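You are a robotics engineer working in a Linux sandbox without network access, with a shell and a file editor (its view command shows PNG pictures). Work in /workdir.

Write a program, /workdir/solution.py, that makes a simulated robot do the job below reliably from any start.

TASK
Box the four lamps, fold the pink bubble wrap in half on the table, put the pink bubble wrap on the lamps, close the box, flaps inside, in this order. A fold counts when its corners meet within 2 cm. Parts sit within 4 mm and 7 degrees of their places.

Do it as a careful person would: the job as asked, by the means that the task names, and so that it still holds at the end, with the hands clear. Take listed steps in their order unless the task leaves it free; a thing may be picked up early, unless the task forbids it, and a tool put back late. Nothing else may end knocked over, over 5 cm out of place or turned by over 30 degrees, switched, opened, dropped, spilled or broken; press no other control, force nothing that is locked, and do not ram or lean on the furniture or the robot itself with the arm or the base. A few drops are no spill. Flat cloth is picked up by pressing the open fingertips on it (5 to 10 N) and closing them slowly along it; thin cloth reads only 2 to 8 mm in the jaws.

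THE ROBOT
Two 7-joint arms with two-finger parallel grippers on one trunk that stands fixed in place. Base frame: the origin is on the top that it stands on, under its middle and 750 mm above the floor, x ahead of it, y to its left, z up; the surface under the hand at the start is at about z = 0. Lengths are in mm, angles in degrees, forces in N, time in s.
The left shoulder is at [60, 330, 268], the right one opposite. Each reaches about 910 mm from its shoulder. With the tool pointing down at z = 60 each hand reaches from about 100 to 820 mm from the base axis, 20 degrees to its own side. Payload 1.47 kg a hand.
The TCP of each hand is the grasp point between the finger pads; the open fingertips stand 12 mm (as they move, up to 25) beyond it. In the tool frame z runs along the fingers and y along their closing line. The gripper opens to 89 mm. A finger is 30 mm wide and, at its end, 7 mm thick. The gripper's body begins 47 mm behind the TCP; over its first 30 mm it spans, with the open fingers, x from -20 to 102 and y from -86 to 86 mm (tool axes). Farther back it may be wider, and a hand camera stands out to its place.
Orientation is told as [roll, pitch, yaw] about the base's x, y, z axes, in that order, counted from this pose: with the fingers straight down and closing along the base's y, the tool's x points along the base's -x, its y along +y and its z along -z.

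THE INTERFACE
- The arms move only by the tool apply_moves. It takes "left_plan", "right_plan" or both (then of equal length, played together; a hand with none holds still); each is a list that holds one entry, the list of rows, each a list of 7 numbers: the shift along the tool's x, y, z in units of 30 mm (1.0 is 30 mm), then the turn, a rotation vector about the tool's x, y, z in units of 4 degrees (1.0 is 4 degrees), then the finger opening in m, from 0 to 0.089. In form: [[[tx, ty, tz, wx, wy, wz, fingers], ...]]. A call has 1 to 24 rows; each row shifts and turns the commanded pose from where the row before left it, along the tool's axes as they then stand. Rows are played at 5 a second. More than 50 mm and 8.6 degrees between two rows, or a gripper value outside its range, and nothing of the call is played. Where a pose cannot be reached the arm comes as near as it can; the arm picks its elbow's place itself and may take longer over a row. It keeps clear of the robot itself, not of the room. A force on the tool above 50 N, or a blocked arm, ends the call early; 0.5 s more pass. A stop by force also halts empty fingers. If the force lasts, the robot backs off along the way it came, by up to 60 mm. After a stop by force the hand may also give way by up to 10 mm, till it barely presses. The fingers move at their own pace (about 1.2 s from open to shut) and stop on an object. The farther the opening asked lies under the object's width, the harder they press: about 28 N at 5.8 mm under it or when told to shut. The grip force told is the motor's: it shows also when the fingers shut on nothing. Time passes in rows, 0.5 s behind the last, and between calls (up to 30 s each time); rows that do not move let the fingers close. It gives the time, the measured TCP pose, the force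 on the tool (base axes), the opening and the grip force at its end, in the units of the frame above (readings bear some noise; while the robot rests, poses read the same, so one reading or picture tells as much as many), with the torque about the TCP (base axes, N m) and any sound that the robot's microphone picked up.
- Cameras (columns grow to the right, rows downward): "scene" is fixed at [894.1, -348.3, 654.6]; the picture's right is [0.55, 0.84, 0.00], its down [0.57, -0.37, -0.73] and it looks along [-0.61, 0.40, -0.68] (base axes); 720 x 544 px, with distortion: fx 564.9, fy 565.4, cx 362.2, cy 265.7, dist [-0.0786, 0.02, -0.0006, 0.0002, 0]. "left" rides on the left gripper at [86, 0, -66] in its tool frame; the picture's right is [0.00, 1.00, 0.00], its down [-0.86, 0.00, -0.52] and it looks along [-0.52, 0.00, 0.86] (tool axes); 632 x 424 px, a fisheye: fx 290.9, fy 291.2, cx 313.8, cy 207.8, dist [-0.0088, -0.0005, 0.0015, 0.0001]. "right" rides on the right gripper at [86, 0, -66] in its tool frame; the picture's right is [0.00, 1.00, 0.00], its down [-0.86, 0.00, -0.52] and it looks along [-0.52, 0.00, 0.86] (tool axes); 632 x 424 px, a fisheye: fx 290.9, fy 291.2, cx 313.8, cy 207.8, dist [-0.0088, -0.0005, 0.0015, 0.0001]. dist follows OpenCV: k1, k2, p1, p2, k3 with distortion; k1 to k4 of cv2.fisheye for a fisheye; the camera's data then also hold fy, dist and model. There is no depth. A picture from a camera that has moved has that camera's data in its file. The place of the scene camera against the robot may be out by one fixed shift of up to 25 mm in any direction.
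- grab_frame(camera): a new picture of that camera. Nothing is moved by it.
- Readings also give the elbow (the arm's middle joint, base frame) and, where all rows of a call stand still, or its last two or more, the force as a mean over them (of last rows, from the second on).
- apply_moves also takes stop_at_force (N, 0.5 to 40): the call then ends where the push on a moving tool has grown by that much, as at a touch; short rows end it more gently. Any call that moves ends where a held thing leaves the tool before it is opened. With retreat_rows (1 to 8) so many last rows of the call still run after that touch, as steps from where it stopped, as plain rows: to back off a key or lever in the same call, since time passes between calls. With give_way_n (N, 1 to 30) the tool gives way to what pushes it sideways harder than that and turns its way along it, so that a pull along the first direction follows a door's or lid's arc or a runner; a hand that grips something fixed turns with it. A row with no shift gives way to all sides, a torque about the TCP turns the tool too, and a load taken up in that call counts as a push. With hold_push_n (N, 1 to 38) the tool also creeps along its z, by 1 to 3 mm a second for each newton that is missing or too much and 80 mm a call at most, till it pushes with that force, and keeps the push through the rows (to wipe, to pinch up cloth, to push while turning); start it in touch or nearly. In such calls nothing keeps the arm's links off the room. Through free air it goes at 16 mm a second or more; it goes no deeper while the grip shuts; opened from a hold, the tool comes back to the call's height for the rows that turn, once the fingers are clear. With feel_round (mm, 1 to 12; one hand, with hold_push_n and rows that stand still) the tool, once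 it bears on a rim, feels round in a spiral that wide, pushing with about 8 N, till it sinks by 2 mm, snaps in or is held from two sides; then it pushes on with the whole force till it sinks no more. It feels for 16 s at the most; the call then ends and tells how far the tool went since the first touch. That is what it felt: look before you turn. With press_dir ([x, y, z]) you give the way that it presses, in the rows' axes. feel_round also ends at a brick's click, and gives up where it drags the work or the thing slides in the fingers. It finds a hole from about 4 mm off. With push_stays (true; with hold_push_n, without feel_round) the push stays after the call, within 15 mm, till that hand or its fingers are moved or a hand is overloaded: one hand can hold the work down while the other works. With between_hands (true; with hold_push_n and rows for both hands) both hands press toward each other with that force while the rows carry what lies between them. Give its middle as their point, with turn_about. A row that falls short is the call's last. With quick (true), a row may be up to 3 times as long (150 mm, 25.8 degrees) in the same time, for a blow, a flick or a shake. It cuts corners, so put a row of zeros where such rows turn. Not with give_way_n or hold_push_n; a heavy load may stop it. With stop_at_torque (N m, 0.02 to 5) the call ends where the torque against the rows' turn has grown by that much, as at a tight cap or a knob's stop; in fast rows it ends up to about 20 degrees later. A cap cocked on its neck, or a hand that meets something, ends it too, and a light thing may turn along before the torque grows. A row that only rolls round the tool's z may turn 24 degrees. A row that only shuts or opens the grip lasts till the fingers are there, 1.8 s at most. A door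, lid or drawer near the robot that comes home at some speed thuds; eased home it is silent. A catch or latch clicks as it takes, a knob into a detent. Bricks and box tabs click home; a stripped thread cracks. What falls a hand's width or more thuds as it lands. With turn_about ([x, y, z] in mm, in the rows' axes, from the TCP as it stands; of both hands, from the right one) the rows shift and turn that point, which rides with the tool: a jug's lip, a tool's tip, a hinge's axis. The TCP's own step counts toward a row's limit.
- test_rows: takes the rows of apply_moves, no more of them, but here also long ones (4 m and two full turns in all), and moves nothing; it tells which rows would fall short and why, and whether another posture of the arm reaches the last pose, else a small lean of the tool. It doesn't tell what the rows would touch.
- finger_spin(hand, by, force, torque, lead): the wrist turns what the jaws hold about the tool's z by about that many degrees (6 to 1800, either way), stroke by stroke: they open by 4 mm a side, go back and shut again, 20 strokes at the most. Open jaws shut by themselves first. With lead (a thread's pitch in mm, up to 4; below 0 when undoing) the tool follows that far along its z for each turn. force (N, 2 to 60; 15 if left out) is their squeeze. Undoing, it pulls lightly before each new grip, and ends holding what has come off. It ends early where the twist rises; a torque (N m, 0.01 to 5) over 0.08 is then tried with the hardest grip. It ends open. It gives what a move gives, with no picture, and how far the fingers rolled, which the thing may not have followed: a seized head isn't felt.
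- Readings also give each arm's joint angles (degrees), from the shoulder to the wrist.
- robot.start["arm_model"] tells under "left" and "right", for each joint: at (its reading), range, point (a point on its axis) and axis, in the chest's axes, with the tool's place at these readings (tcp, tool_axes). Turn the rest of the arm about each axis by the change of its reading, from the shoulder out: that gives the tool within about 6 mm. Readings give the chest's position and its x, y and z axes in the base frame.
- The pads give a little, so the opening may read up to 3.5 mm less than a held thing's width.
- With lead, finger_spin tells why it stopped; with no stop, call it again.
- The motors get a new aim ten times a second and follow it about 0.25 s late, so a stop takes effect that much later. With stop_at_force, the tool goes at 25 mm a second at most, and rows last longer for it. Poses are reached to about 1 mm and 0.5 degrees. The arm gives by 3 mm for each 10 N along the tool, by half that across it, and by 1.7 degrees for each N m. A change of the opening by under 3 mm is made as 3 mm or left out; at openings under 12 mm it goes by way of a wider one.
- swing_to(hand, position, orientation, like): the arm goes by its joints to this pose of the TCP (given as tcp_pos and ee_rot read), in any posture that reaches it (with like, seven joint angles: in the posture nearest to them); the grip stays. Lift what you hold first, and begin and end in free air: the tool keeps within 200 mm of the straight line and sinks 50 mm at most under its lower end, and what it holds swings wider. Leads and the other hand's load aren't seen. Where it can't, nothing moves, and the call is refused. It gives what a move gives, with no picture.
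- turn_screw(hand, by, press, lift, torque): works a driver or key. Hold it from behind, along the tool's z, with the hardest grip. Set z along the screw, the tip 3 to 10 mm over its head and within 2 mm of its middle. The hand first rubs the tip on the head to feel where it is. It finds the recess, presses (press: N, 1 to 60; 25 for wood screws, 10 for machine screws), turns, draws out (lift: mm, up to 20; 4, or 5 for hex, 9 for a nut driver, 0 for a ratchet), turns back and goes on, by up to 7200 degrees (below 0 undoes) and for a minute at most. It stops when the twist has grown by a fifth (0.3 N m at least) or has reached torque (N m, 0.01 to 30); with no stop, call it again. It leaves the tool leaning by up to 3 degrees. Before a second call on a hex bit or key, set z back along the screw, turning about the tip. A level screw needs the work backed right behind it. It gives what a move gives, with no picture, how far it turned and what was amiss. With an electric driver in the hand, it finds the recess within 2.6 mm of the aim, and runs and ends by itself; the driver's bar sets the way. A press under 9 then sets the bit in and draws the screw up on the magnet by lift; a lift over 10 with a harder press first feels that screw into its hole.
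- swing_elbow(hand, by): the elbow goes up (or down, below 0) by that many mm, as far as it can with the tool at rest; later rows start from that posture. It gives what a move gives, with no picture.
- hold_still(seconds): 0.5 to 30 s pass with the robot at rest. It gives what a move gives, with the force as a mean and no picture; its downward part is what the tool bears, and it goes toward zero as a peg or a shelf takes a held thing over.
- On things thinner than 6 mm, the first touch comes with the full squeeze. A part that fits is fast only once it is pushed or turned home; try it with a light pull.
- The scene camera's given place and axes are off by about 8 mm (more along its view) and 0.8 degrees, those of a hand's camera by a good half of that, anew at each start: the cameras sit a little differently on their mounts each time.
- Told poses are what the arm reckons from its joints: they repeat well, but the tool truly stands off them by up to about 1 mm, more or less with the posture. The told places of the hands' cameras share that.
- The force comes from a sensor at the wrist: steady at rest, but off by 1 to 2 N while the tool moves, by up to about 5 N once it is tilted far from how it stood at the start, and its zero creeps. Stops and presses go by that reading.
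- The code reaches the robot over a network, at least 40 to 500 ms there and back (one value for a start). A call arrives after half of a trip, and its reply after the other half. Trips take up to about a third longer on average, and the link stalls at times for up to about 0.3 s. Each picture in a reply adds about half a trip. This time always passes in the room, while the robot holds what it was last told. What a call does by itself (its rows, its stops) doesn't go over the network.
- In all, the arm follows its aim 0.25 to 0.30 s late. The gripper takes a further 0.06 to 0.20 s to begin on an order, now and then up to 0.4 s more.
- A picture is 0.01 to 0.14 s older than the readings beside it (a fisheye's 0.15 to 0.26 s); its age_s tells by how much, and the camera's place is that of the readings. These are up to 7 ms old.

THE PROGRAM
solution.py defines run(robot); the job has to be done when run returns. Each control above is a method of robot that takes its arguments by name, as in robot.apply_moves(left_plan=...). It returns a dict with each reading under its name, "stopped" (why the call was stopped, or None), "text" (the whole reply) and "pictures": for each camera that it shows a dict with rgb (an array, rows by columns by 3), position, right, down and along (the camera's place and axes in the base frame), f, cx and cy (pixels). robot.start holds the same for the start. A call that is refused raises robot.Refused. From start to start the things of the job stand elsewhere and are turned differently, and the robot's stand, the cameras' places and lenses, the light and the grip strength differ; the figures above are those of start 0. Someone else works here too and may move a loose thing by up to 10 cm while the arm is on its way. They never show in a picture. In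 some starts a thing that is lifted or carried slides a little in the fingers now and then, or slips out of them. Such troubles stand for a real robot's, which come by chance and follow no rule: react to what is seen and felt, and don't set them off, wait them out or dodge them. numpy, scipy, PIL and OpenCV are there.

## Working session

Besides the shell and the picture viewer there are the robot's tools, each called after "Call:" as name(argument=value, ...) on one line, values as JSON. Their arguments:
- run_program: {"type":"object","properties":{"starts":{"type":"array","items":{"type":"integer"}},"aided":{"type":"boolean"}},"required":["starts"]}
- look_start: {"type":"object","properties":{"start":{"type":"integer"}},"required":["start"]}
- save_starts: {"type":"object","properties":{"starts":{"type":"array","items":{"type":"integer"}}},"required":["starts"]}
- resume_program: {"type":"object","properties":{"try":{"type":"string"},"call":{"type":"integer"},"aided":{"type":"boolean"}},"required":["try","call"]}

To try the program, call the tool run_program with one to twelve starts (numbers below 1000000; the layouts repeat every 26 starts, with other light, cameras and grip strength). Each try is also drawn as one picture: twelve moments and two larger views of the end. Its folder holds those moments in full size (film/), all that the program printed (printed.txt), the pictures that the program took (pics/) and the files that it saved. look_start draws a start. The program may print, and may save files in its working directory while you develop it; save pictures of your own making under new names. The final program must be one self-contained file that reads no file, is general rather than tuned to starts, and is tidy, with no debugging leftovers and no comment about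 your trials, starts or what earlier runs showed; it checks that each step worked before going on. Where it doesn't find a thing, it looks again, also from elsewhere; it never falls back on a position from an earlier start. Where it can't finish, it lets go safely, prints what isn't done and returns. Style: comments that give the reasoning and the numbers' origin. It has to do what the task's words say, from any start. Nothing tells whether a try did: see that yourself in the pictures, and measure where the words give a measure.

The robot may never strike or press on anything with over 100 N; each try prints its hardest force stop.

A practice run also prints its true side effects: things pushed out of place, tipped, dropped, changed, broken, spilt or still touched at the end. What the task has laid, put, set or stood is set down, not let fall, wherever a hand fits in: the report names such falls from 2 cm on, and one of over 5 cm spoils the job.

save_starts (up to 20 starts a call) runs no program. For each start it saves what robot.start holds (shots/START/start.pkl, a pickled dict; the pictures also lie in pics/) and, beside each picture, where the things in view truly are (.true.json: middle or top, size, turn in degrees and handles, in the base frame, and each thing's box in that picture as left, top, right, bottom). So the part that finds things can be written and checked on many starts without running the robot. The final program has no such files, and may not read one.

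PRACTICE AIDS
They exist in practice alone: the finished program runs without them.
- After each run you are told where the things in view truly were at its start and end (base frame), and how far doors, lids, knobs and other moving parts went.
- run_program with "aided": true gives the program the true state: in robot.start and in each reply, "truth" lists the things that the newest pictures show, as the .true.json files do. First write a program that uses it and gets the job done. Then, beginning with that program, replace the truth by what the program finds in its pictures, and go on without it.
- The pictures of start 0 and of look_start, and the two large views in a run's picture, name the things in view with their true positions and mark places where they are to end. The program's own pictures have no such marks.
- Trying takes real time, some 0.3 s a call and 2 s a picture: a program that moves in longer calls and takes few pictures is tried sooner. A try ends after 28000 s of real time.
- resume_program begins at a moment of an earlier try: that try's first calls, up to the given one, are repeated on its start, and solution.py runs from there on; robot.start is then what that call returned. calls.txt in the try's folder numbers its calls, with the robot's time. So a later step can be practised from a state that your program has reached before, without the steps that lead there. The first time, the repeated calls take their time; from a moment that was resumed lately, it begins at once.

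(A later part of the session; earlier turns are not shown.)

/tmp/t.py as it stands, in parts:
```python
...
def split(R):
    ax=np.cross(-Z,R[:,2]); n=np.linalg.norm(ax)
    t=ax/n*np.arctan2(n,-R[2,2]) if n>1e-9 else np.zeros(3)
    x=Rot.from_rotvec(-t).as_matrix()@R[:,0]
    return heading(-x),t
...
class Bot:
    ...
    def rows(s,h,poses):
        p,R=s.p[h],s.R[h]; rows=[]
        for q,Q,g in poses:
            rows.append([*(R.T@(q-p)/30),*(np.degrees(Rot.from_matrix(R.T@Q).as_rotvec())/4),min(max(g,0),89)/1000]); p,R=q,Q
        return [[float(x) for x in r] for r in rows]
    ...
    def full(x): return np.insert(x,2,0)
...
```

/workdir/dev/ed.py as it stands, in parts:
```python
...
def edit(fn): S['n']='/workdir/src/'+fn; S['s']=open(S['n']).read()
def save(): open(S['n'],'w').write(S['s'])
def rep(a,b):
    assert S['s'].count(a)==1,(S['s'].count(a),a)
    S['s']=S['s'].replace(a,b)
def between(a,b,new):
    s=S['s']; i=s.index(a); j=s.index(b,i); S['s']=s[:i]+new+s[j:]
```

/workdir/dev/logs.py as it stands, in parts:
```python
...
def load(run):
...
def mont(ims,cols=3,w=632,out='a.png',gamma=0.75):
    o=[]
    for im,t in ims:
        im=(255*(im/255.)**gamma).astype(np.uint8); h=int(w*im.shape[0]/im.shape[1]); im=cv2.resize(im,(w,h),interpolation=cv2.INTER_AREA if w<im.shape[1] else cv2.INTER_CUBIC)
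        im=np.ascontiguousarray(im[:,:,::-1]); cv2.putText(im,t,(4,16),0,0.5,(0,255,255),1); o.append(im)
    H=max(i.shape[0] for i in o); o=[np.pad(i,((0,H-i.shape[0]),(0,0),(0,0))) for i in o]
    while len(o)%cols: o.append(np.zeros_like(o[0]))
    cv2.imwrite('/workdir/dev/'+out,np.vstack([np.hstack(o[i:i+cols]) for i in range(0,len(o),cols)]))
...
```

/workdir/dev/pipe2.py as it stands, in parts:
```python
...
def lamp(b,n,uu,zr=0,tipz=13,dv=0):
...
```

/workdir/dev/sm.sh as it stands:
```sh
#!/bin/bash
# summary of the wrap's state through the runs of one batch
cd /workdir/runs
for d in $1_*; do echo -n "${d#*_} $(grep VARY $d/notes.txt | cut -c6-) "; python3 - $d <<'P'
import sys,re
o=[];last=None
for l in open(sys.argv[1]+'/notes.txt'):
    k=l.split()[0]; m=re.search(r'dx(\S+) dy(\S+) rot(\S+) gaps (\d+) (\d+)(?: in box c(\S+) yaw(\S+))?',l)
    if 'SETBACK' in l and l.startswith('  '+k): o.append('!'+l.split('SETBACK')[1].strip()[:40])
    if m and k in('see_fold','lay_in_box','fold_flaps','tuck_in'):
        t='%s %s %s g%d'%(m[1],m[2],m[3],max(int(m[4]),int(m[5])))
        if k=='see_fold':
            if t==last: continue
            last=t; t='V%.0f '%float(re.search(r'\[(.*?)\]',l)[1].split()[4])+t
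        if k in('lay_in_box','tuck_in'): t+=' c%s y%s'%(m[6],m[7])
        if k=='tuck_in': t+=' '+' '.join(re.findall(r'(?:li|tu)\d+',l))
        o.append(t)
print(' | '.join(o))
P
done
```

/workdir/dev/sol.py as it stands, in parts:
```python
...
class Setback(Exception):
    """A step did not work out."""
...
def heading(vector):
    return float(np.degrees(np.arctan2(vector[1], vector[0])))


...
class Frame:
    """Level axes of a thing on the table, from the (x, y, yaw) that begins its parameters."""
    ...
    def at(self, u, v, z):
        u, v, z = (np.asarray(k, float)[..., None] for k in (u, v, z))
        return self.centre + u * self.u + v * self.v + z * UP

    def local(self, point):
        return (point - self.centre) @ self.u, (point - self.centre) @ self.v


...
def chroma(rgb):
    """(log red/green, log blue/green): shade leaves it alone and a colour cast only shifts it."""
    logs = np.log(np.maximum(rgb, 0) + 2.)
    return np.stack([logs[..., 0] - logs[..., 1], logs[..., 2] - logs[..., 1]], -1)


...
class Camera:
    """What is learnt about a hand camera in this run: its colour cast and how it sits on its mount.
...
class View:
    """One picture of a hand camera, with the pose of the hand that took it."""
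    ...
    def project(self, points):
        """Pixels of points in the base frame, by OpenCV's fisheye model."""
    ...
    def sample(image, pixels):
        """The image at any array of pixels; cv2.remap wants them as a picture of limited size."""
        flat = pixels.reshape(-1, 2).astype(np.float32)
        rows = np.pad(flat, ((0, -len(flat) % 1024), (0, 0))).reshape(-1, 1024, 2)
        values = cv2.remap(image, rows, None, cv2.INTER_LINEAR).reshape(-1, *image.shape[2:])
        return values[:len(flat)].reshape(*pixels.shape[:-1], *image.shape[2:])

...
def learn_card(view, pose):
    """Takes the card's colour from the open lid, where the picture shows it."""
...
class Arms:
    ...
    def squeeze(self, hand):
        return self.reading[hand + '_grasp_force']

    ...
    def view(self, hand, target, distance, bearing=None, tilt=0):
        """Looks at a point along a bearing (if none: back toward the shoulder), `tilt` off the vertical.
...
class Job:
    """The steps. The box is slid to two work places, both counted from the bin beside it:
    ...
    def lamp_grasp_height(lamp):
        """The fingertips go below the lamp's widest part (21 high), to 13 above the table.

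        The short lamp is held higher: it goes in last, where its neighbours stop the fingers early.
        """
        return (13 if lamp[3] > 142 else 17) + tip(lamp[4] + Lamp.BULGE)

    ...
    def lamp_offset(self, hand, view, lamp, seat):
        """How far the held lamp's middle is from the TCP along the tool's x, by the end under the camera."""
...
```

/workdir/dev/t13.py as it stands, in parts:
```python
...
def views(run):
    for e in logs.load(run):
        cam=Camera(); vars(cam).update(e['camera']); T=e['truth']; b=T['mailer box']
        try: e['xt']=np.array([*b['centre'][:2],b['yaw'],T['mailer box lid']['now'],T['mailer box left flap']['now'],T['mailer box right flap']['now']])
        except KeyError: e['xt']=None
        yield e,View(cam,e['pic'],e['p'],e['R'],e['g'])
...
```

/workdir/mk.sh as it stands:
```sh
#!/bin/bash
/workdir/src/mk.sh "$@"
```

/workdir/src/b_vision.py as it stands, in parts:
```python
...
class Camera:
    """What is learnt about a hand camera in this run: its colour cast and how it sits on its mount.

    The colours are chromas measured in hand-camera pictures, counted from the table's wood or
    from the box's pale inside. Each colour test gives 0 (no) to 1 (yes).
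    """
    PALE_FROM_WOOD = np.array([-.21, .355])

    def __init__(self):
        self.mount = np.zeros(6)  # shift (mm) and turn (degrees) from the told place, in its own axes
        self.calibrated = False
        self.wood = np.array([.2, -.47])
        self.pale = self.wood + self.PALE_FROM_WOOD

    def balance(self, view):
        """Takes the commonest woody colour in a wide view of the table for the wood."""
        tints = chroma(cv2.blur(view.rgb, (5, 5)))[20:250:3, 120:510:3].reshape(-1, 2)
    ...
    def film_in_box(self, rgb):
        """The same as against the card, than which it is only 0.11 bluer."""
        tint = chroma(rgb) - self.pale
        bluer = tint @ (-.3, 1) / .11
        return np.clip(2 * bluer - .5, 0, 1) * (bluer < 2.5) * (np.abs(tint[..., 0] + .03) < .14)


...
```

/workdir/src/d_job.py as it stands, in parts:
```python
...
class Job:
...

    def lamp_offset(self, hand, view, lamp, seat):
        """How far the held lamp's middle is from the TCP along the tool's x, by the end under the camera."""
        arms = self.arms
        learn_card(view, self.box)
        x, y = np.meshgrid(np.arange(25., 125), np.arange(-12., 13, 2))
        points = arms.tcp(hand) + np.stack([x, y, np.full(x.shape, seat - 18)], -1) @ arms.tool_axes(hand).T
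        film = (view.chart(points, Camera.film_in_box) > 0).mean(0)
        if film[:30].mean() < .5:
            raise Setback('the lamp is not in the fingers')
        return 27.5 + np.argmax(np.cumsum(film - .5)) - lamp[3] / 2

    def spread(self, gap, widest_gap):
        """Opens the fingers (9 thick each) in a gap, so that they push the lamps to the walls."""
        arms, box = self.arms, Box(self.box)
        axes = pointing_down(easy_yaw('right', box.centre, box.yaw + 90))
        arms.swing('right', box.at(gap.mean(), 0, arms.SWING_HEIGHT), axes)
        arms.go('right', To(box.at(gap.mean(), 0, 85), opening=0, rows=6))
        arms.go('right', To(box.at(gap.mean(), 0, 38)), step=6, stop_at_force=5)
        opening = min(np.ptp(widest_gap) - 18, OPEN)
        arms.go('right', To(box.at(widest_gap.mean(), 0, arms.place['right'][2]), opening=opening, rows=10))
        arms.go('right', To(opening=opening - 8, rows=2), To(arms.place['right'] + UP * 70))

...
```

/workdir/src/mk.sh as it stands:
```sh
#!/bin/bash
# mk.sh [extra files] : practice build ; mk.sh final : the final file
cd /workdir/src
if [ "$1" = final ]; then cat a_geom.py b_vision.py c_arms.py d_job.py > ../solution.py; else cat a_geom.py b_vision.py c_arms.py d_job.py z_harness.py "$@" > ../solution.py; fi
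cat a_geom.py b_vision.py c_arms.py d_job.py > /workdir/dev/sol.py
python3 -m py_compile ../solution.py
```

View /workdir/runs/050_start131/film.png

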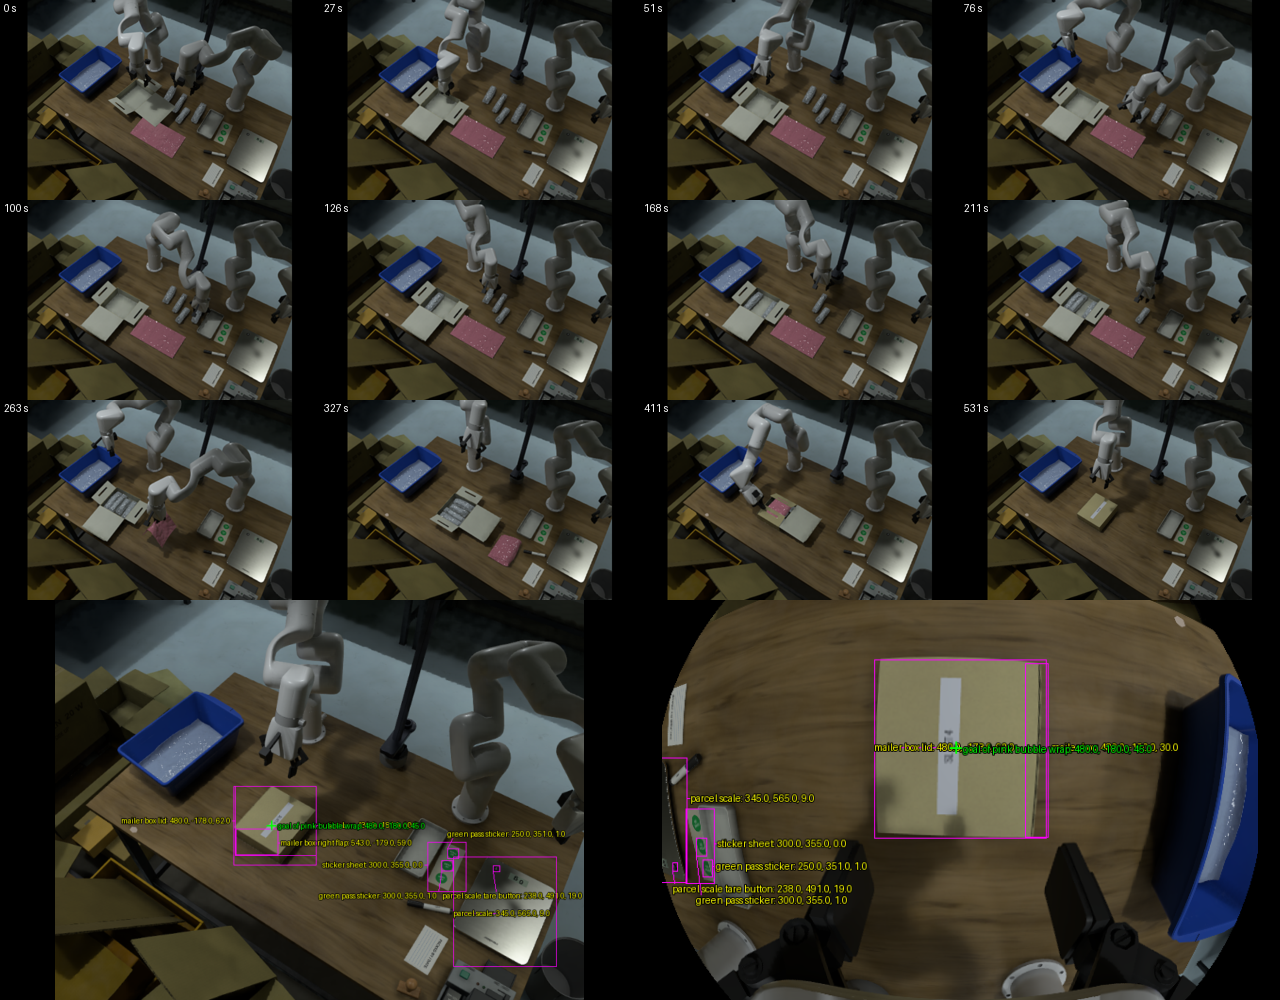

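View /workdir/start0/pics/000_scene.png

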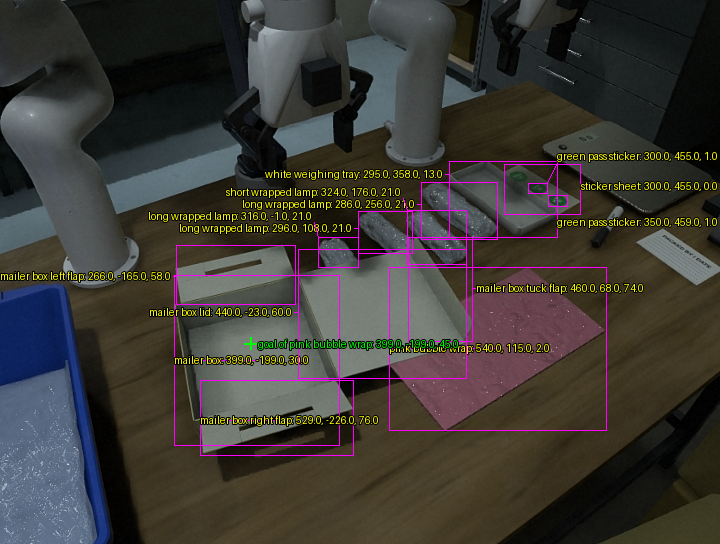

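```bash
cd /workdir; cat dev/logs.py dev/t13.py dev/ed.py src/res.py x/v1.py; cat dev/t22.py; dev/sm.sh 047; dev/sm.sh 048; dev/sm.sh 049
```

```text
import pickle,glob,json,os,cv2,numpy as np
def load(run):
    d=glob.glob(f'/workdir/runs/{run}')[0]
    L=pickle.load(open(d+'/log.pkl','rb')); fs=sorted(glob.glob(d+'/pics/*.png'),key=lambda f:int(os.path.basename(f).split('_')[0]))
    fs=[f for f in fs if not os.path.basename(f).startswith('000_')]
    assert len(fs)>=len(L),(len(fs),len(L))
    for e,f in zip(L,fs):
        assert e['cam'] in os.path.basename(f),(e['cam'],f)
        e['file']=f; e['pic']=json.load(open(f[:-4]+'.json')); e['pic']['rgb']=cv2.imread(f)[:,:,::-1].copy()
    return L
def mont(ims,cols=3,w=632,out='a.png',gamma=0.75):
    o=[]
    for im,t in ims:
        im=(255*(im/255.)**gamma).astype(np.uint8); h=int(w*im.shape[0]/im.shape[1]); im=cv2.resize(im,(w,h),interpolation=cv2.INTER_AREA if w<im.shape[1] else cv2.INTER_CUBIC)
        im=np.ascontiguousarray(im[:,:,::-1]); cv2.putText(im,t,(4,16),0,0.5,(0,255,255),1); o.append(im)
    H=max(i.shape[0] for i in o); o=[np.pad(i,((0,H-i.shape[0]),(0,0),(0,0))) for i in o]
    while len(o)%cols: o.append(np.zeros_like(o[0]))
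    cv2.imwrite('/workdir/dev/'+out,np.vstack([np.hstack(o[i:i+cols]) for i in range(0,len(o),cols)]))
if __name__=='__main__':
    import sys
    ims=[]
    for r in sys.argv[1].split(','):
        for e in load(r):
            if e['tag'] in sys.argv[2].split(','): ims.append((e['pic']['rgb'],r[-8:]+' '+e['tag']+' '+e['cam']))
    mont(ims,int(sys.argv[3]),int(sys.argv[4]))
from dbg import *
np.set_printoptions(precision=2,suppress=True,linewidth=200)
def views(run):
    for e in logs.load(run):
        cam=Camera(); vars(cam).update(e['camera']); T=e['truth']; b=T['mailer box']
        try: e['xt']=np.array([*b['centre'][:2],b['yaw'],T['mailer box lid']['now'],T['mailer box left flap']['now'],T['mailer box right flap']['now']])
        except KeyError: e['xt']=None
        yield e,View(cam,e['pic'],e['p'],e['R'],e['g'])
if __name__=='__main__':
  ims=[]
  for r in ('044_start0','044_start3'):
    for e,v in views(r):
        if e['tag']=='put_lamp':
            x,s=fit(Box,[v],e['xt']); print(x-e['xt'],s); ims.append((draw(v,Box,[x]),r))
  logs.mont(ims[:2],2,950)
S={}
def edit(fn): S['n']='/workdir/src/'+fn; S['s']=open(S['n']).read()
def save(): open(S['n'],'w').write(S['s'])
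def rep(a,b):
    assert S['s'].count(a)==1,(S['s'].count(a),a)
    S['s']=S['s'].replace(a,b)
def between(a,b,new):
    s=S['s']; i=s.index(a); j=s.index(b,i); S['s']=s[:i]+new+s[j:]
#!/usr/bin/env python3
# res.py body.py RUN:CALL ... : builds a practice solution that resumes with the saved state and runs body(job)
import sys,pickle,base64,subprocess,re,zlib
S=[]
for a in sys.argv[2:]:
    r,c=a.split(':'); st=pickle.load(open(f'/workdir/runs/{r}/states.pkl','rb')); k=max(n for n in st if n!='model' and n<=int(c)); d=dict(st[k])
    d['model']=st.get('model') or {k:pickle.load(open('/workdir/shots/%s/start.pkl'%r.split('start')[1],'rb'))[k] for k in ('arm_model','chest position')}
    d['clock']=[float(l.split()[1]) for l in open(f'/workdir/runs/{r}/calls.txt') if l.split()[0]==c][0]; d['name']=a; d['n']=int(c); print(a,k,d['at'],d['clock']); S.append(d)
open('/workdir/src/r_state.py','w').write(open(sys.argv[1]).read()+'''
import base64, zlib
SAVED = pickle.loads(zlib.decompress(base64.b64decode(%r)))
def run(robot):
    global NOTES, NAME
    NOTES = open('notes.txt', 'w'); tap = Tap(robot); first = tap.hold_still(seconds=.5)
    d = min(SAVED, key=lambda d: abs(first['clock']-.9-d['clock'])); NAME = d['name']; print(NAME); tap.n += d['n']; STATES['model'] = d['model']
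    tap.start = {**first, **d['model']}; job = Job(tap)
    job.bin, job.box, job.wrap, job.lane = d['bin'], d['box'], d['wrap'], d['lane']; job.closing = d.get('closing', False); job.arms.opening.update(d['opening'])
    for h, c in d['cams'].items(): vars(job.arms.cameras[h]).update(c)
    try: body(job)
    except Setback as e: print('SETBACK', e)
'''%base64.b64encode(zlib.compress(pickle.dumps(S))).decode())
subprocess.run(['/workdir/src/mk.sh','r_state.py'])
def vary(robot):
    rng = np.random.default_rng(int(abs(robot.start['left_tcp_pos'][0])*10+abs(robot.start['right_tcp_pos'][1])*10))
    Job.SKEW, Job.OUT = float(rng.choice([3, 8])), float(rng.choice([0, .3])); say('VARY skew', Job.SKEW, 'out', Job.OUT)
from t13 import *
import glob,re,os
R={}
class A:
    def tcp(s,h): return e['p']
    def tool_axes(s,h): return e['R']
j=Job.__new__(Job); j.arms=A()
for d in sorted(glob.glob('../runs/048_*')):
    r=os.path.basename(d); P=[np.array(re.search(r'\[(.*?)\]',l)[1].split(),float) for l in open(d+'/notes.txt') if 'pick_lamp' in l and 'SETB' not in l]; k=0
    for e,v in views(r):
        if e['tag']=='see_lid':
            g=e['xt'].copy(); g[3]=2; x=locate(LoweredLid,v,g); print(r,'lid',x[:4]-e['xt'][:4],fit(LoweredLid,[v],x)[1])
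        if e['tag']=='see_lamps':
            Box(e['xt']).hide_in(v); L=find_lamps(v); T=[t for n,t in e['truth'].items() if n[:4]=='lamp' and n!='lamps' and apart(t['centre'],e['xt'])>110]
            if len(L)!=len(T) or any(min(apart(p,t['centre']) for t in T)>6 for p in L): print(r,'LAMPS',len(T),L)
        if e['tag']!='put_lamp': continue
        n,t=max(((n,t) for n,t in e['truth'].items() if n[:4]=='lamp' and n!='lamps'),key=lambda a:a[1]['centre'][2])
        c=(np.array(t['centre'])-e['p'])@e['R']; j.box=e['xt']
        R.setdefault(n,[]).append(j.lamp_offset(0,v,P[k],j.lamp_grasp_height(P[k]))-c[0]); k+=1
for n,a in R.items(): print(n,np.array(a).round(1))
start1  
start10  
start14  
start15  
start16  
start20  
start8  
start9  
start0 skew 8.0 out 0.3 V136 -1 -8 +12 g14 | V132 +0 +8 +16 g18 | +4 +4 +23 g17 c(3,0) y-4 | +0 +4 +22 g17 c(-4,2) y-4 li19 tu20 | !swing_to was refused: it found no way th | !the open box is not to be seen
start1 skew 3.0 out 0.3 V135 +11 -3 +20 g18 | V134 +13 +7 +24 g23 | +16 -0 +29 g23 c(1,2) y-6 | !stopped in row 10 (left hand): the force | +12 +2 +30 g21 c(-4,7) y-7 li20 tu25 | !swing_to was refused: it found no way th
start17 skew 3.0 out 0.3 !the lamp is no longer where it was seen | !the lamp is no longer where it was seen | !the lamp is no longer where it was seen | !the lamp is no longer where it was seen | !the lamp is no longer where it was seen | !the lamp is no longer where it was seen | !the lamp is no longer where it was seen
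start19 skew 8.0 out 0.3 V132 -0 +6 +11 g13 | +3 +4 +19 g16 c(6,5) y-1 | !a hand fell short of its aim | !a hand fell short of its aim | !stopped in row 9 (left hand): the force 
start2 skew 3.0 out 0.3 V134 +11 +4 +20 g18 | V133 +12 +8 +23 g24 | +17 +4 +31 g26 c(1,3) y-5 | +9 +8 +23 g22 c(-5,7) y-6 li19 tu21 | !swing_to was refused: it found no way th | !the open box is not to be seen
start20 skew 8.0 out 0.3 V134 +1 +6 +15 g14 | V133 +0 +9 +18 g19 | +6 +4 +20 g17 c(1,-2) y-5 | +3 +4 +21 g15 c(-5,1) y-5 li19 tu18 | !swing_to was refused: it found no way th | !swing_to was refused: it found no way th
start24 skew 8.0 out 0.0 V132 +0 +4 +15 g13 | +2 +2 +22 g14 c(6,4) y-1 | +0 +4 +23 g16 c(2,7) y-1 li19 tu18 | !swing_to was refused: it found no way th | !the open box is not to be seen
start4 skew 3.0 out 0.3 V134 +16 +6 +25 g24 | V134 +16 +8 +27 g26 | +16 +1 +26 g22 c(-1,0) y-6 | +8 +4 +20 g17 c(-4,3) y-7 li19 tu20 | !swing_to was refused: it found no way th | !the open box is not to be seen
start5 skew 8.0 out 0.0 V137 -8 -10 +3 g14 | V131 -4 +9 +10 g16 | -5 +4 +14 g14 c(3,0) y-4 | -4 +4 +18 g16 c(-2,4) y-3 li19 tu19 | !swing_to was refused: it found no way th | !the open box is not to be seen
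start7 skew 3.0 out 0.3 V135 +12 -0 +21 g18 | V134 +14 +6 +26 g24 | +16 +4 +28 g25 c(-1,0) y-6 | +8 +5 +22 g18 c(-5,6) y-6 li19 tu20 | !swing_to was refused: it found no way th | !swing_to was refused: it found no way th
start8 skew 3.0 out 0.3 V136 +9 -4 +17 g16 | V133 +10 +6 +22 g21 | +14 +0 +27 g21 c(1,1) y-5 | +12 +2 +30 g21 c(-4,3) y-8 li19 tu21 | !swing_to was refused: it found no way th | !the open box is not to be seen
start9 skew 3.0 out 0.0 V139 +8 -16 +17 g27 | V133 +12 +8 +23 g24 | +19 +2 +31 g26 c(1,2) y-4 | +12 +2 +28 g21 c(-3,4) y-7 li20 tu20 | !swing_to was refused: it found no way th | !the open box is not to be seen
start13  V135 -6 -8 +8 g14 | -4 +2 +15 g13 c(5,3) y-1 | -2 +5 +20 g17 | -2 +2 +21 g15 c(4,11) y0 li0 tu87
start17  V136 -2 -8 +9 g13 | V131 -2 +2 +11 g10 | -1 -2 +14 g9 c(6,0) y-1 | -0 +4 +18 g15 | +1 +2 +21 g15 c(4,5) y0 li1 tu88
start19  V135 -8 -8 +7 g15 | -12 -4 +9 g16 c(1,2) y-3 | -8 +4 +16 g16 | -6 +1 +20 g14 c(0,6) y-3 li0 tu88
start21  V132 -5 +8 +13 g17 | -4 +2 +17 g14 c(3,-5) y-4 | -5 +9 +20 g21 | -3 +6 +22 g19 c(-2,0) y-3 li0 tu87
start23  V133 -6 +7 +12 g16 | -5 +2 +13 g11 c(3,-5) y-4 | -4 +7 +16 g18 | -4 +4 +17 g15 c(-4,-1) y-4 li0 tu88
start25  V136 -4 -8 +11 g15 | V132 -2 +9 +14 g17 | +2 +10 +23 g22 c(7,1) y-3 | -6 +8 +15 g19 | -5 +6 +17 g17 c(-1,5) y-1 li0 tu88
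start3  V134 -3 +8 +12 g16 | +2 +12 +21 g23 c(7,-2) y-4 | -6 +11 +14 g21 | -6 +8 +12 g17 c(1,0) y-1 li0 tu87
start7  V139 -3 -10 +11 g16 | V133 -3 +3 +12 g12 | -2 +2 +11 g10 c(7,0) y0 | -6 +7 +14 g16 | -4 +8 +19 g19 c(2,6) y0 li0 tu87
```

```bash
cd /workdir; cat runs/049_start7/notes.txt | cut -c1-260; nproc; free -g | head -2
```

```text
  survey 1-4 t9 lane -119 bin [ 398.9 -435.4   -5.9] boxerr [ 3.4 -7.6 -0.2] le180 li181 ri152 tu68
  see_box 4-7 t13 [333.  -64.1 -14.2 181.  180.7 151.7] boxerr [ 5.  -3.1 -0.2] le180 li181 ri152 tu68 
  drag_box 7-17 t32 [331.2 -65.8 -13.5 180.9 177.7 152.5] boxerr [-168.8   48.2   76.5] le180 li181 ri152 tu68 
  see_box 17-26 t43 [ 502.6 -119.3  -90.   181.1  180.2  151.3] boxerr [ 2.6 -5.3 -0. ] le180 li181 ri152 tu68 
  calibrate 26-38 t58 [ 498.9 -115.1  -90.1  181.2  180.2  151.6] [-4.5  1.5  1.5 -0.  -0.3 -0. ]
  see_wrap 42-45 t67 [537.4 216.5   0.4] w88.7 wrap top3 dx+0 dy-310 rot+0 gaps 310 310
  calibrate 45-58 t82 [539.3 212.3   0.7] [ 2.9 -0.6 -0.7  0.3  0.  -0.3]
get_ready 0-58 t82  wrap top3 dx+0 dy-310 rot+0 gaps 310 310 boxerr [-1.1 -1.1 -0.1] le180 li181 ri152 tu68
  see_box 58-62 t88 [ 499.  -114.8  -90.1  181.2  180.2  151.7] boxerr [-1.  -0.8 -0.1] le180 li181 ri152 tu68 
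  see_lamps 62-65 t92 [309.3 208.9   3.  164.1  33.4] [359.9 275.4  -3.4 128.1  38.7] [215.3  99.1  -3.6 149.8  46.8] [339.7 359.1   0.7 163.5  47.8]
  pick_lamp 65-73 t108 left [339.2 357.7   0.7 166.   45.8] w47.5 f11.2
  draw_out 73-73 t108 False wrap top3 dx+0 dy-310 rot+0 gaps 310 310 boxerr [-1.  -0.8 -0.1] le180 li181 ri152 tu68
    lamp_offset 76-76 t113 -17.5
  put_lamp 73-80 t120 u57 high 28 170(64,0,24)
  see_box 80-85 t128 [ 500.6 -119.   -89.2  181.4  180.7  152.1] boxerr [-0.4 -1.  -0.2] le180 li182 ri152 tu68 170(64,0,24)
  see_lamps 85-88 t131 [309.2 208.9   2.9 164.3  33.3] [359.9 275.5  -3.4 128.2  38.8] [215.3  99.1  -3.6 149.8  46.8]
  pick_lamp 88-95 t143 right [214.6  98.8  -3.7 154.1  45.4] w48.8 f15.0
  draw_out 95-95 t143 False wrap top3 dx+0 dy-310 rot+0 gaps 310 310 boxerr [-0.4 -1.  -0.2] le180 li182 ri152 tu68
    lamp_offset 98-98 t147 0.4
  put_lamp 95-102 t155 u-57 high 4 170(64,0,24) 158(-56,0,24)
  see_box 102-106 t160 [ 500.4 -116.9  -89.3  181.5  180.2  152. ] boxerr [-0.6 -0.9 -0.3] le180 li182 ri152 tu68 170(64,0,24) 158(-56,0,24)
  spread 106-111 t174 [-31.  37.] [-48.  45.] 170(72,0,24) 158(-71,0,24)
  see_box 111-115 t178 [ 500.5 -116.   -89.5  181.9  180.1  152.2] boxerr [-0.5 -1.  -0.5] le180 li182 ri152 tu68 170(72,0,24) 158(-71,0,24)
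  see_lamps 115-118 t182 [309.3 208.8   3.  164.5  33.4] [359.9 275.2  -3.1 127.7  38.4]
  pick_lamp 118-125 t194 right [309.  209.2   2.5 167.6  34.6] w36.0 f9.5
  draw_out 125-125 t194 False wrap top3 dx+0 dy-310 rot+0 gaps 310 310 boxerr [-0.5 -1.  -0.5] le180 li182 ri152 tu68
    lamp_offset 128-128 t199 0.7
  put_lamp 125-132 t206 u8 high 4 170(72,0,24) 171(8,0,24) 158(-71,0,24)
  see_box 132-136 t210 [ 500.3 -115.6  -89.5  182.   180.6  151.5] boxerr [-0.7 -0.6 -0.5] le180 li182 ri152 tu68 170(72,0,24) 171(8,0,24) 158(-71,0,24)
  spread 136-141 t222 [-45.  -9.] [-47.   7.] 170(72,0,24) 171(28,0,24) 158(-71,0,24)
  see_box 141-145 t226 [ 500.2 -114.   -89.5  183.1  180.6  152.1] boxerr [-0.8 -1.  -0.5] le180 li183 ri152 tu68 170(72,0,24) 171(28,0,24) 158(-71,0,24)
  see_lamps 145-148 t230 [360.  275.8  -3.4 127.9  38.7]
  pick_lamp 148-155 t243 right [358.9 276.3  -2.6 131.1  38.5] w40.0 f10.3
  draw_out 155-155 t243 False wrap top3 dx+0 dy-310 rot+0 gaps 310 310 boxerr [-0.8 -1.  -0.5] le180 li183 ri152 tu68
    lamp_offset 158-158 t247 1.9
  put_lamp 155-162 t255 u-18 high 16 170(71,0,24) 134(-18,-3,24) 171(28,0,24) 158(-71,1,24)
  see_box 162-166 t259 [ 500.2 -114.   -89.6  183.4  180.8  151.7] boxerr [-0.8 -0.  -0.6] le180 li183 ri152 tu68 170(71,0,24) 134(-18,-3,24) 171(28,0,24) 158(-71,1,24)
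box_lamps 58-166 t259  wrap top3 dx+0 dy-310 rot+0 gaps 310 310 boxerr [-0.8 -0.  -0.6] le180 li183 ri152 tu68
  see_wrap 166-170 t264 [540.1 213.1   0.7] w53.6 wrap top3 dx+0 dy-310 rot+0 gaps 310 310
    holds_wrap 179-179 t282 True wrap top198 dx-11 dy-116 rot-4 gaps 116 120 boxerr [-0.8 -0.  -0.6] le180 li183 ri152 tu68
  pinch_middle 170-179 t282 [538.8 212.3   0.7] w6.8 wrap top198 dx-11 dy-116 rot-4 gaps 116 120
  lay_folded 179-183 t294  wrap top44 dx-3 dy-10 rot+11 gaps 16 7 boxerr [-0.8 -0.  -0.6] le180 li183 ri152 tu68
  see_fold 183-187 t298 [533.7 428.    4.1 173.2 139.2] w70.0 wrap top44 dx-3 dy-10 rot+11 gaps 16 7
  even_edges 187-193 t310  wrap top44 dx-3 dy+3 rot+12 gaps 7 12 boxerr [-0.8 -0.  -0.6] le180 li183 ri152 tu68
  see_fold 193-197 t314 [534.6 463.6   1.9 174.  132.9] w88.7 wrap top44 dx-3 dy+3 rot+12 gaps 7 12
fold_wrap 166-197 t314  wrap top44 dx-3 dy+3 rot+12 gaps 7 12 boxerr [-0.8 -0.  -0.6] le180 li183 ri152 tu68
  see_box 197-202 t320 [ 500.5 -114.1  -89.5  183.2  180.5  151.6] boxerr [-0.5 -0.1 -0.5] le180 li183 ri152 tu68 170(71,0,24) 134(-18,-3,24) 171(28,0,24) 158(-71,1,24)
  drag_box 202-213 t340 [ 500.6 -114.3  -89.5  183.6  180.5  151.9] boxerr [  21.6 -124.3  -89.5] le181 li184 ri152 tu68 170(72,1,24) 134(-17,-4,24) 171(29,0,24) 158(-70,0,24)
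  see_box 213-222 t350 [478.6   9.6  -0.  184.1 180.6 152.8] boxerr [-0.4 -0.4 -0. ] le181 li184 ri152 tu68 170(72,1,24) 134(-17,-4,24) 171(29,0,24) 158(-70,0,24)
  wrap_is_inside 222-222 t350 False wrap top44 dx-3 dy+3 rot+12 gaps 7 12 boxerr [-0.4 -0.4 -0. ] le181 li184 ri152 tu68
  see_fold 222-226 t356 [534.5 464.2   2.  174.3 133.8] w88.7 wrap top44 dx-3 dy+3 rot+12 gaps 7 12
  take_by_fold 226-234 t373 [534.5 464.2   2.  174.3 133.8] w6.8 wrap top278 dx-8 dy-24 rot-24 gaps 18 46
    holds_wrap 238-238 t380 True wrap top264 dx-9 dy-27 rot-10 gaps 29 40 in box c(8,-42) yaw10 (-70,-65,138) (-77,-89,152) (86,-70,143) (84,-36,120) boxerr [-0.4 -0.4 -0. ] le181 li184 ri152 tu68
  lay_in_box 234-242 t392  wrap top86 dx-2 dy+2 rot+11 gaps 7 10 in box c(7,0) yaw0 (-71,-68,41) (-74,-73,44) (90,-59,50) (94,-68,45) boxerr [-3.5 -3.7  0.4] le181 li184 ri153 tu68
  see_box 242-246 t397 [478.5   9.8   0.  184.1 180.5 152.8] boxerr [-0.5 -0.2  0. ] le181 li184 ri153 tu68 170(72,1,24) 134(-17,-4,24) 171(29,0,24) 158(-70,0,24)
  wrap_is_inside 246-246 t397 True wrap top86 dx-2 dy+2 rot+11 gaps 7 10 in box c(7,0) yaw0 (-71,-68,41) (-74,-73,44) (90,-59,50) (94,-68,45) boxerr [-0.5 -0.2  0. ] le181 li184 ri153 tu68
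cover_lamps 197-246 t397  wrap top86 dx-2 dy+2 rot+11 gaps 7 10 in box c(7,0) yaw0 (-71,-68,41) (-74,-73,44) (90,-59,50) (94,-68,45) boxerr [-0.5 -0.2  0. ] le181 li184 ri153 tu68
    see_box 246-249 t400 [479.   10.7  -0.  184.3 180.5 152.8] boxerr [ 0.   0.7 -0. ] le181 li184 ri153 tu68 170(72,1,24) 134(-17,-4,24) 171(29,0,24) 158(-70,0,24)
    flap_is_in 249-249 t400 False wrap top86 dx-2 dy+2 rot+11 gaps 7 10 in box c(7,0) yaw0 (-71,-68,41) (-74,-73,44) (90,-59,50) (94,-68,45) boxerr [ 0.   0.7 -0. ] le181 li184 ri153 tu68
    fold_flap 249-256 t419  wrap top91 dx+1 dy+7 rot+22 gaps 6 21 in box c(7,3) yaw0 (-72,-67,41) (-70,-72,44) (93,-49,56) (93,-69,46) boxerr [ 0.  -0.3 -0. ] le34 li184 ri153 tu68
    see_box 256-260 t423 [478.4  11.6  -0.4 184.6 180.5 152.8] boxerr [-0.6  0.6 -0.4] le34 li184 ri153 tu68 170(72,0,24) 134(-18,-4,24) 171(29,0,24) 158(-71,1,24)
    flap_is_in 260-260 t423 False wrap top91 dx+1 dy+7 rot+22 gaps 6 21 in box c(7,3) yaw0 (-72,-67,41) (-70,-72,44) (93,-49,56) (93,-69,46) boxerr [-0.6  0.6 -0.4] le34 li184 ri153 tu68
    fold_flap 260-267 t444  wrap top73 dx-6 dy+7 rot+14 gaps 9 16 in box c(2,5) yaw1 (-71,-69,40) (-78,-70,45) (86,-50,50) (93,-65,45) boxerr [-0.6 -0.4 -0.4] le35 li185 ri34 tu68
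    see_box 267-271 t448 [478.5  11.8  -0.4 185.1 180.5 152.8] boxerr [-0.5 -0.2 -0.4] le35 li185 ri34 tu68 170(72,0,24) 134(-17,-4,24) 171(29,0,24) 158(-71,0,24)
    flap_is_in 271-271 t448 True wrap top73 dx-6 dy+7 rot+14 gaps 9 16 in box c(2,5) yaw1 (-71,-69,40) (-78,-70,45) (86,-50,50) (93,-65,45) boxerr [-0.5 -0.2 -0.4] le35 li185 ri34 tu68
    flap_is_in 271-271 t448 True wrap top73 dx-6 dy+7 rot+14 gaps 9 16 in box c(2,5) yaw1 (-71,-69,40) (-78,-70,45) (86,-50,50) (93,-65,45) boxerr [-0.5 -0.2 -0.4] le35 li185 ri34 tu68
  fold_flaps 246-271 t448  wrap top73 dx-6 dy+7 rot+14 gaps 9 16 in box c(2,5) yaw1 (-71,-69,40) (-78,-70,45) (86,-50,50) (93,-65,45) boxerr [-0.5 -0.2 -0.4] le35 li185 ri34 tu68
  lower_lid 271-279 t469  wrap top59 dx-6 dy+6 rot+14 gaps 8 16 in box c(2,6) yaw1 (-72,-69,41) (-78,-71,46) (86,-50,50) (93,-63,45) boxerr [-1.5 -0.2 -0.4] le3 li36 ri3 tu68
  tuck_in 279-290 t549  wrap top57 dx-4 dy+8 rot+19 gaps 7 19 in box c(2,6) yaw0 (-73,-68,41) (-77,-71,46) (86,-48,50) (92,-66,45) boxerr [-1.5 -2.2 -0.4] le1 li0 ri1 tu87
  see_lowered_lid 290-296 t558 True wrap top57 dx-4 dy+8 rot+19 gaps 7 19 in box c(2,6) yaw0 (-73,-68,41) (-77,-71,46) (86,-48,50) (92,-66,45) boxerr [-0.7 -1.5 -0.6] le1 li0 ri1 tu87
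close_box 246-296 t558  wrap top57 dx-4 dy+8 rot+19 gaps 7 19 in box c(2,6) yaw0 (-73,-68,41) (-77,-71,46) (86,-48,50) (92,-66,45) boxerr [-0.7 -1.5 -0.6] le1 li0 ri1 tu87
2
               total        used        free      shared  buff/cache   available
Mem:               3           0           3           0           0           3
```

```bash
cd /workdir/dev; cat dbg.py; cat > t24.py <<'E'
from t13 import *
import glob,re,os
ims=[];D=[]
for d in sorted(glob.glob('../runs/04[789]_*')):
    r=os.path.basename(d)
    if not os.path.exists(d+'/log.pkl'): continue
    P=[np.array(re.search(r'\[(.*?)\]',l)[1].split(),float) for l in open(d+'/notes.txt') if 'pick_lamp' in l and 'SETB' not in l]; k=0
    try: V=list(views(r))
    except Exception as ex: print(r,ex); continue
    for e,v in V:
        if e['tag']!='put_lamp' or k>=len(P): continue
        n,t=max(((n,t) for n,t in e['truth'].items() if n[:4]=='lamp' and n!='lamps'),key=lambda a:a[1]['centre'][2])
        c=(np.array(t['centre'])-e['p'])@e['R']
        D.append(dict(r=r,n=n,c=c,lamp=P[k],e=e)); k+=1
import pickle; pickle.dump(D,open('held.pkl','wb')); print(len(D))
E
python3 t24.py
cat > t25.py <<'E'
from t13 import *
import pickle
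D=pickle.load(open('held.pkl','rb')); ims=[]
class A:
    def tcp(s,h): return e['p']
    def tool_axes(s,h): return e['R']
j=Job.__new__(Job); j.arms=A(); R={}
for d in D:
    e=d['e']; cam=Camera(); vars(cam).update(e['camera']); v=View(cam,e['pic'],e['p'],e['R'],e['g']); j.box=e['xt']
    try: o=j.lamp_offset(0,v,d['lamp'],j.lamp_grasp_height(d['lamp']))-d['c'][0]
    except Setback: o=99
    R.setdefault((d['n'],e['cam']),[]).append(o)
    if abs(o)>3: ims.append((e['pic']['rgb'],'%s %s %s %.1f'%(d['r'],d['n'],e['cam'],o)))
for n,a in sorted(R.items()): print(n,np.array(a).round(1))
if ims: logs.mont(ims[:6],3,632)
E
python3 t25.py
```

```text
from sol import *
import logs
def draw(v,shape,poses,k=2):
    im=cv2.resize(v.rgb,None,fx=k,fy=k,interpolation=cv2.INTER_CUBIC).clip(0,255).astype(np.uint8); im[cv2.resize(v.free,None,fx=k,fy=k)==0]//=2
    for x in poses:
        o=shape.outline(x,v.place); e=v.edges(o,shape.colour,4)
        for p in v.project(o[0]): cv2.circle(im,tuple((p*k+k/2).astype(int).tolist()),2,(255,0,0),-1)
        for p in e.pixels[e.found]: cv2.circle(im,tuple((p*k+k/2).astype(int).tolist()),1,(0,255,0),-1)
    return im
79
('lamp134', 'right') [-0.3 -0.4 -2.8  0.1 -0.7 -0.8 -0.5 -0.5 -1.8 -1.1  0.2 -0.5 -0.5 -0.6 -0.   0.2  1.2  0.4 -0.7]
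('lamp158', 'right') [-0.5  0.2 -1.3 -2.3  0.4  0.4 -0.6 -0.1  0.1 -0.6  0.   0.3 -1.  -1.8 -0.9 -0.6 -0.4  0.1 -0.2 -1.4]
('lamp170', 'left') [ -0.1   1.   -3.8 -19.9]
('lamp170', 'right') [ 2.4  1.4 -0.2  0.   2.2  1.2  2.1  1.1  2.   1.2  0.3  0.   2.1  0.8  1.8  1.9]
('lamp171', 'right') [-0.1 -0.7  0.3 -1.1  0.9  1.2  0.4 -0.7  1.4 -0.5 -0.6  1.3  0.1 -0.3 -1.1 -0.3 -0.2  0.3 -0.3 -0.2]
```

View /workdir/dev/a.png

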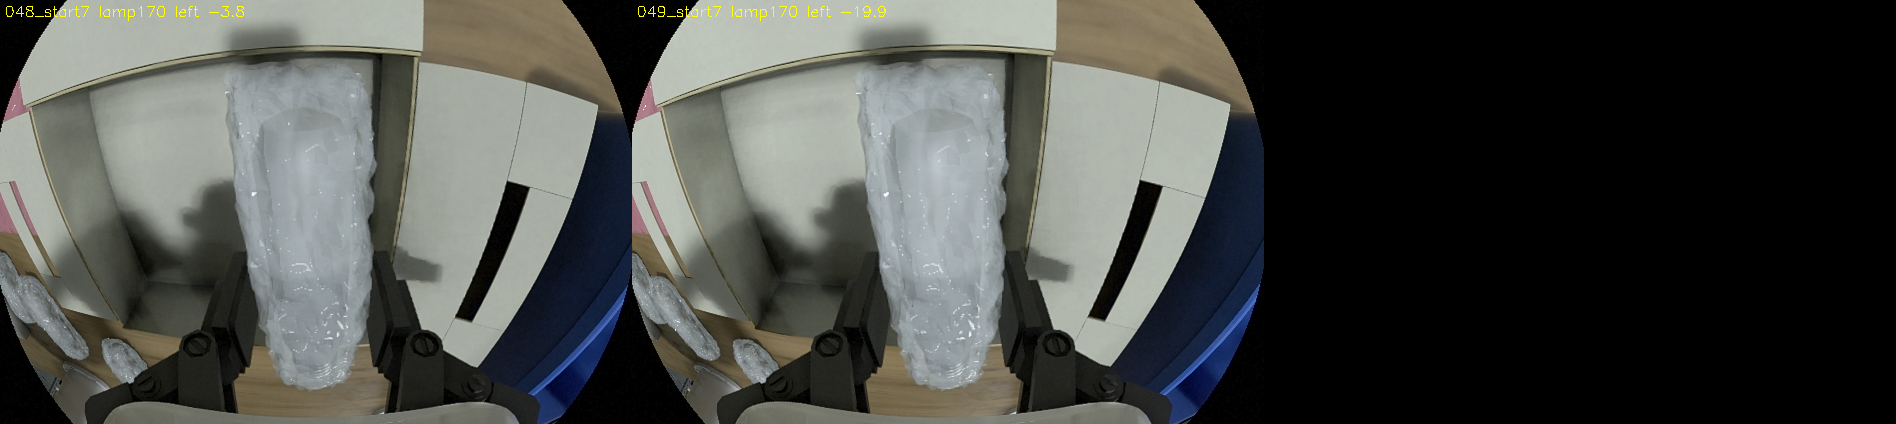

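```bash
cd /workdir/dev; cat > t26.py <<'E'
from t13 import *
import pickle
D=pickle.load(open('held.pkl','rb')); rows=[]; P=[]
for d in D:
    e=d['e']; cam=Camera(); vars(cam).update(e['camera']); v=View(cam,e['pic'],e['p'],e['R'],e['g']); learn_card(v,e['xt'])
    seat=Job.lamp_grasp_height(d['lamp']); end=d['c'][0]+d['lamp'][3]/2
    x,y=np.meshgrid(np.arange(-60,40)+end,np.arange(-12.,13,2)); pts=e['p']+np.stack([x,y,np.full(x.shape,seat-18)],-1)@e['R'].T
    b=((chroma(v.sample(v.smooth,v.project(pts)))-cam.pale)@(-.3,1)/.11); b=np.median(b,0); P.append(b)
    rows.append(np.tile(b,(4,1)))
im=np.clip((np.vstack(rows)+.5)/2,0,1)*255
cv2.imwrite('a.png',cv2.applyColorMap(cv2.resize(im.astype(np.uint8),None,fx=8,fy=2,interpolation=cv2.INTER_NEAREST),cv2.COLORMAP_JET))
P=np.array(P); print(np.percentile(P[:,::3],[0,10,50,90,100],axis=0).round(1))
E
python3 t26.py
```

```text
[[ 0.5  0.5  0.5  0.5  0.5  0.5  0.5  0.5  0.5  0.5  0.5  0.5  0.5  0.4  0.4  0.4  0.5  0.5  0.4  0.2 -0.5 -2.5 -2.  -1.9 -1.9 -0.4 -0.6 -2.1 -1.9 -0.1 -0.  -0.  -0.  -0. ]
 [ 0.9  0.9  0.9  0.9  0.9  0.9  0.9  0.9  0.9  0.9  0.9  0.9  0.9  0.9  0.8  0.8  0.8  0.7  0.7  0.4 -0.1 -1.7 -1.8 -1.2 -0.9 -0.1 -0.2 -1.4 -0.3 -0.  -0.  -0.   0.   0.4]
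 [ 1.   1.   1.   1.   1.   1.   1.   1.   0.9  0.9  0.9  0.9  0.9  0.9  0.8  0.9  0.9  0.9  0.8  0.6  0.1 -0.1 -0.1 -0.1 -0.1 -0.  -0.   0.   0.6  0.8  0.8  0.8  0.8  0.8]
 [ 1.   1.   1.   1.   1.   1.   1.   1.   1.   1.   1.   1.   1.   1.   1.   1.   1.   1.   0.9  0.8  0.4 -0.1 -0.  -0.  -0.   0.   0.8  1.   1.1  1.1  1.2  1.2  1.2  1.2]
 [ 1.   1.   1.   1.   1.   1.   1.   1.   1.   1.   1.   1.   1.   1.   1.1  1.1  1.   1.   1.   0.8  0.5 -0.  -0.  -0.   0.   0.8  1.1  1.6  1.6  1.6  1.6  1.6  1.6  1.6]]
```

View /workdir/dev/a.png

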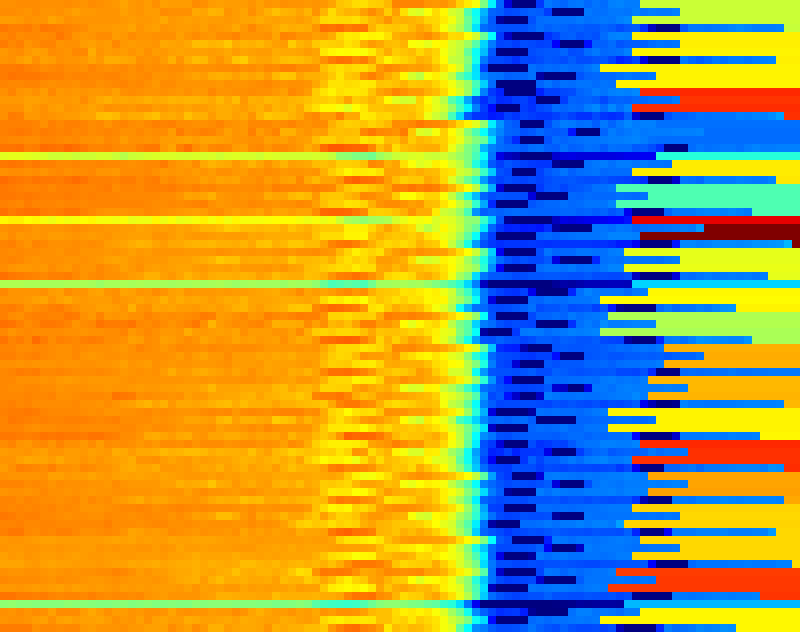

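```bash
cd /workdir/src; cat > /tmp/e.py <<'E'
from ed import *
edit('d_job.py')
between('    def lamp_offset(', '    def spread(', '''    def lamp_offset(self, hand, view, lamp, seat):
        """How far the held lamp's middle is from the TCP along the tool's x, by the end under the camera."""
        arms = self.arms
        if arms.squeeze(hand) < 4:
            raise Setback('the lamp is not in the fingers')
        x, y = np.meshgrid(np.arange(25., 125), np.arange(-12., 13, 2))
        pixels = view.project(arms.tcp(hand) + np.stack([x, y, np.full(x.shape, seat - 18)], -1) @ arms.tool_axes(hand).T)
        blueness = np.median(chroma(view.sample(view.smooth, pixels)) @ Camera.BLUER, 0)
        # The film is 0.11 bluer than the card behind it, and half of that 2 mm before its end.
        film = (blueness > blueness[:20].mean() - .06) & view.sample(view.free, pixels).all(0)
        return x[0, np.argmin(film)] + 1.5 - lamp[3] / 2

''')
save()
edit('b_vision.py')
rep("    PALE_FROM_WOOD = np.array([-.21, .355])\n","    PALE_FROM_WOOD = np.array([-.21, .355])\n    BLUER = np.array([-.3, 1])  # the way from the card's colour to the film's\n")
rep("bluer = tint @ (-.3, 1) / .11","bluer = tint @ self.BLUER / .11")
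save()
E
PYTHONPATH=../dev python3 /tmp/e.py; ./mk.sh; cd ../dev; sed -i 's/    def tool_axes(s,h): return e\[.R.\]/&\n    def squeeze(s,h): return 10/' t25.py; python3 t25.py
cat > t27.py <<'E'
from t13 import *
import glob,os
ims=[]
for d in sorted(glob.glob('../runs/049_*')):
    r=os.path.basename(d)
    for e,v in views(r):
        if e['tag']=='see_fold':
            C=np.array(e['truth']['pink bubble wrap']['own_corners']); f=Frame([*C.mean(0)[:2],heading(C[3]-C[0])])
            u,w=np.meshgrid(np.arange(-110,110,.35),np.arange(45,-25,-.35)); im=v.sample(v.rgb,v.project(f.at(u,w,4)))
            im=np.clip(im*150/np.median(im[:60,200:400,0]),0,255).astype(np.uint8).copy()
            for c,col in zip(C,((0,255,0),(0,0,255),(0,0,255),(0,255,0))):
                a,b=f.local(c); cv2.circle(im,(int((a+110)/.35),int((45-b)/.35)),2,col,-1)
            ims.append((im,r)); break
logs.mont(ims,2,800,gamma=1)
E
python3 t27.py
```

```text
('lamp134', 'right') [ 0.7  0.6 -1.8  0.1  0.3  0.2 -0.5  0.5 -1.8 -0.1  0.2  0.5  0.5  0.4  1.   0.2  1.2  1.4 -0.7]
('lamp158', 'right') [ 0.5  1.2 -1.3 -1.3  0.4  0.4 -0.6  0.9  1.1 -0.6  0.   0.3 -0.  -0.8 -0.9  0.4  0.6  1.1  0.8 -0.4]
('lamp170', 'left') [2.9 3.  1.2 0.1]
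('lamp170', 'right') [ 2.4  2.4 -0.2  0.   2.2  1.2  2.1  1.1  2.   1.2  0.3  0.   2.1  0.8  2.8  1.9]
('lamp171', 'right') [-0.1  0.3  0.3 -1.1  1.9  2.2  0.4  0.3  1.4  0.5  0.4  1.3  1.1  0.7 -1.1  0.7 -0.2  1.3  0.7  0.8]
```

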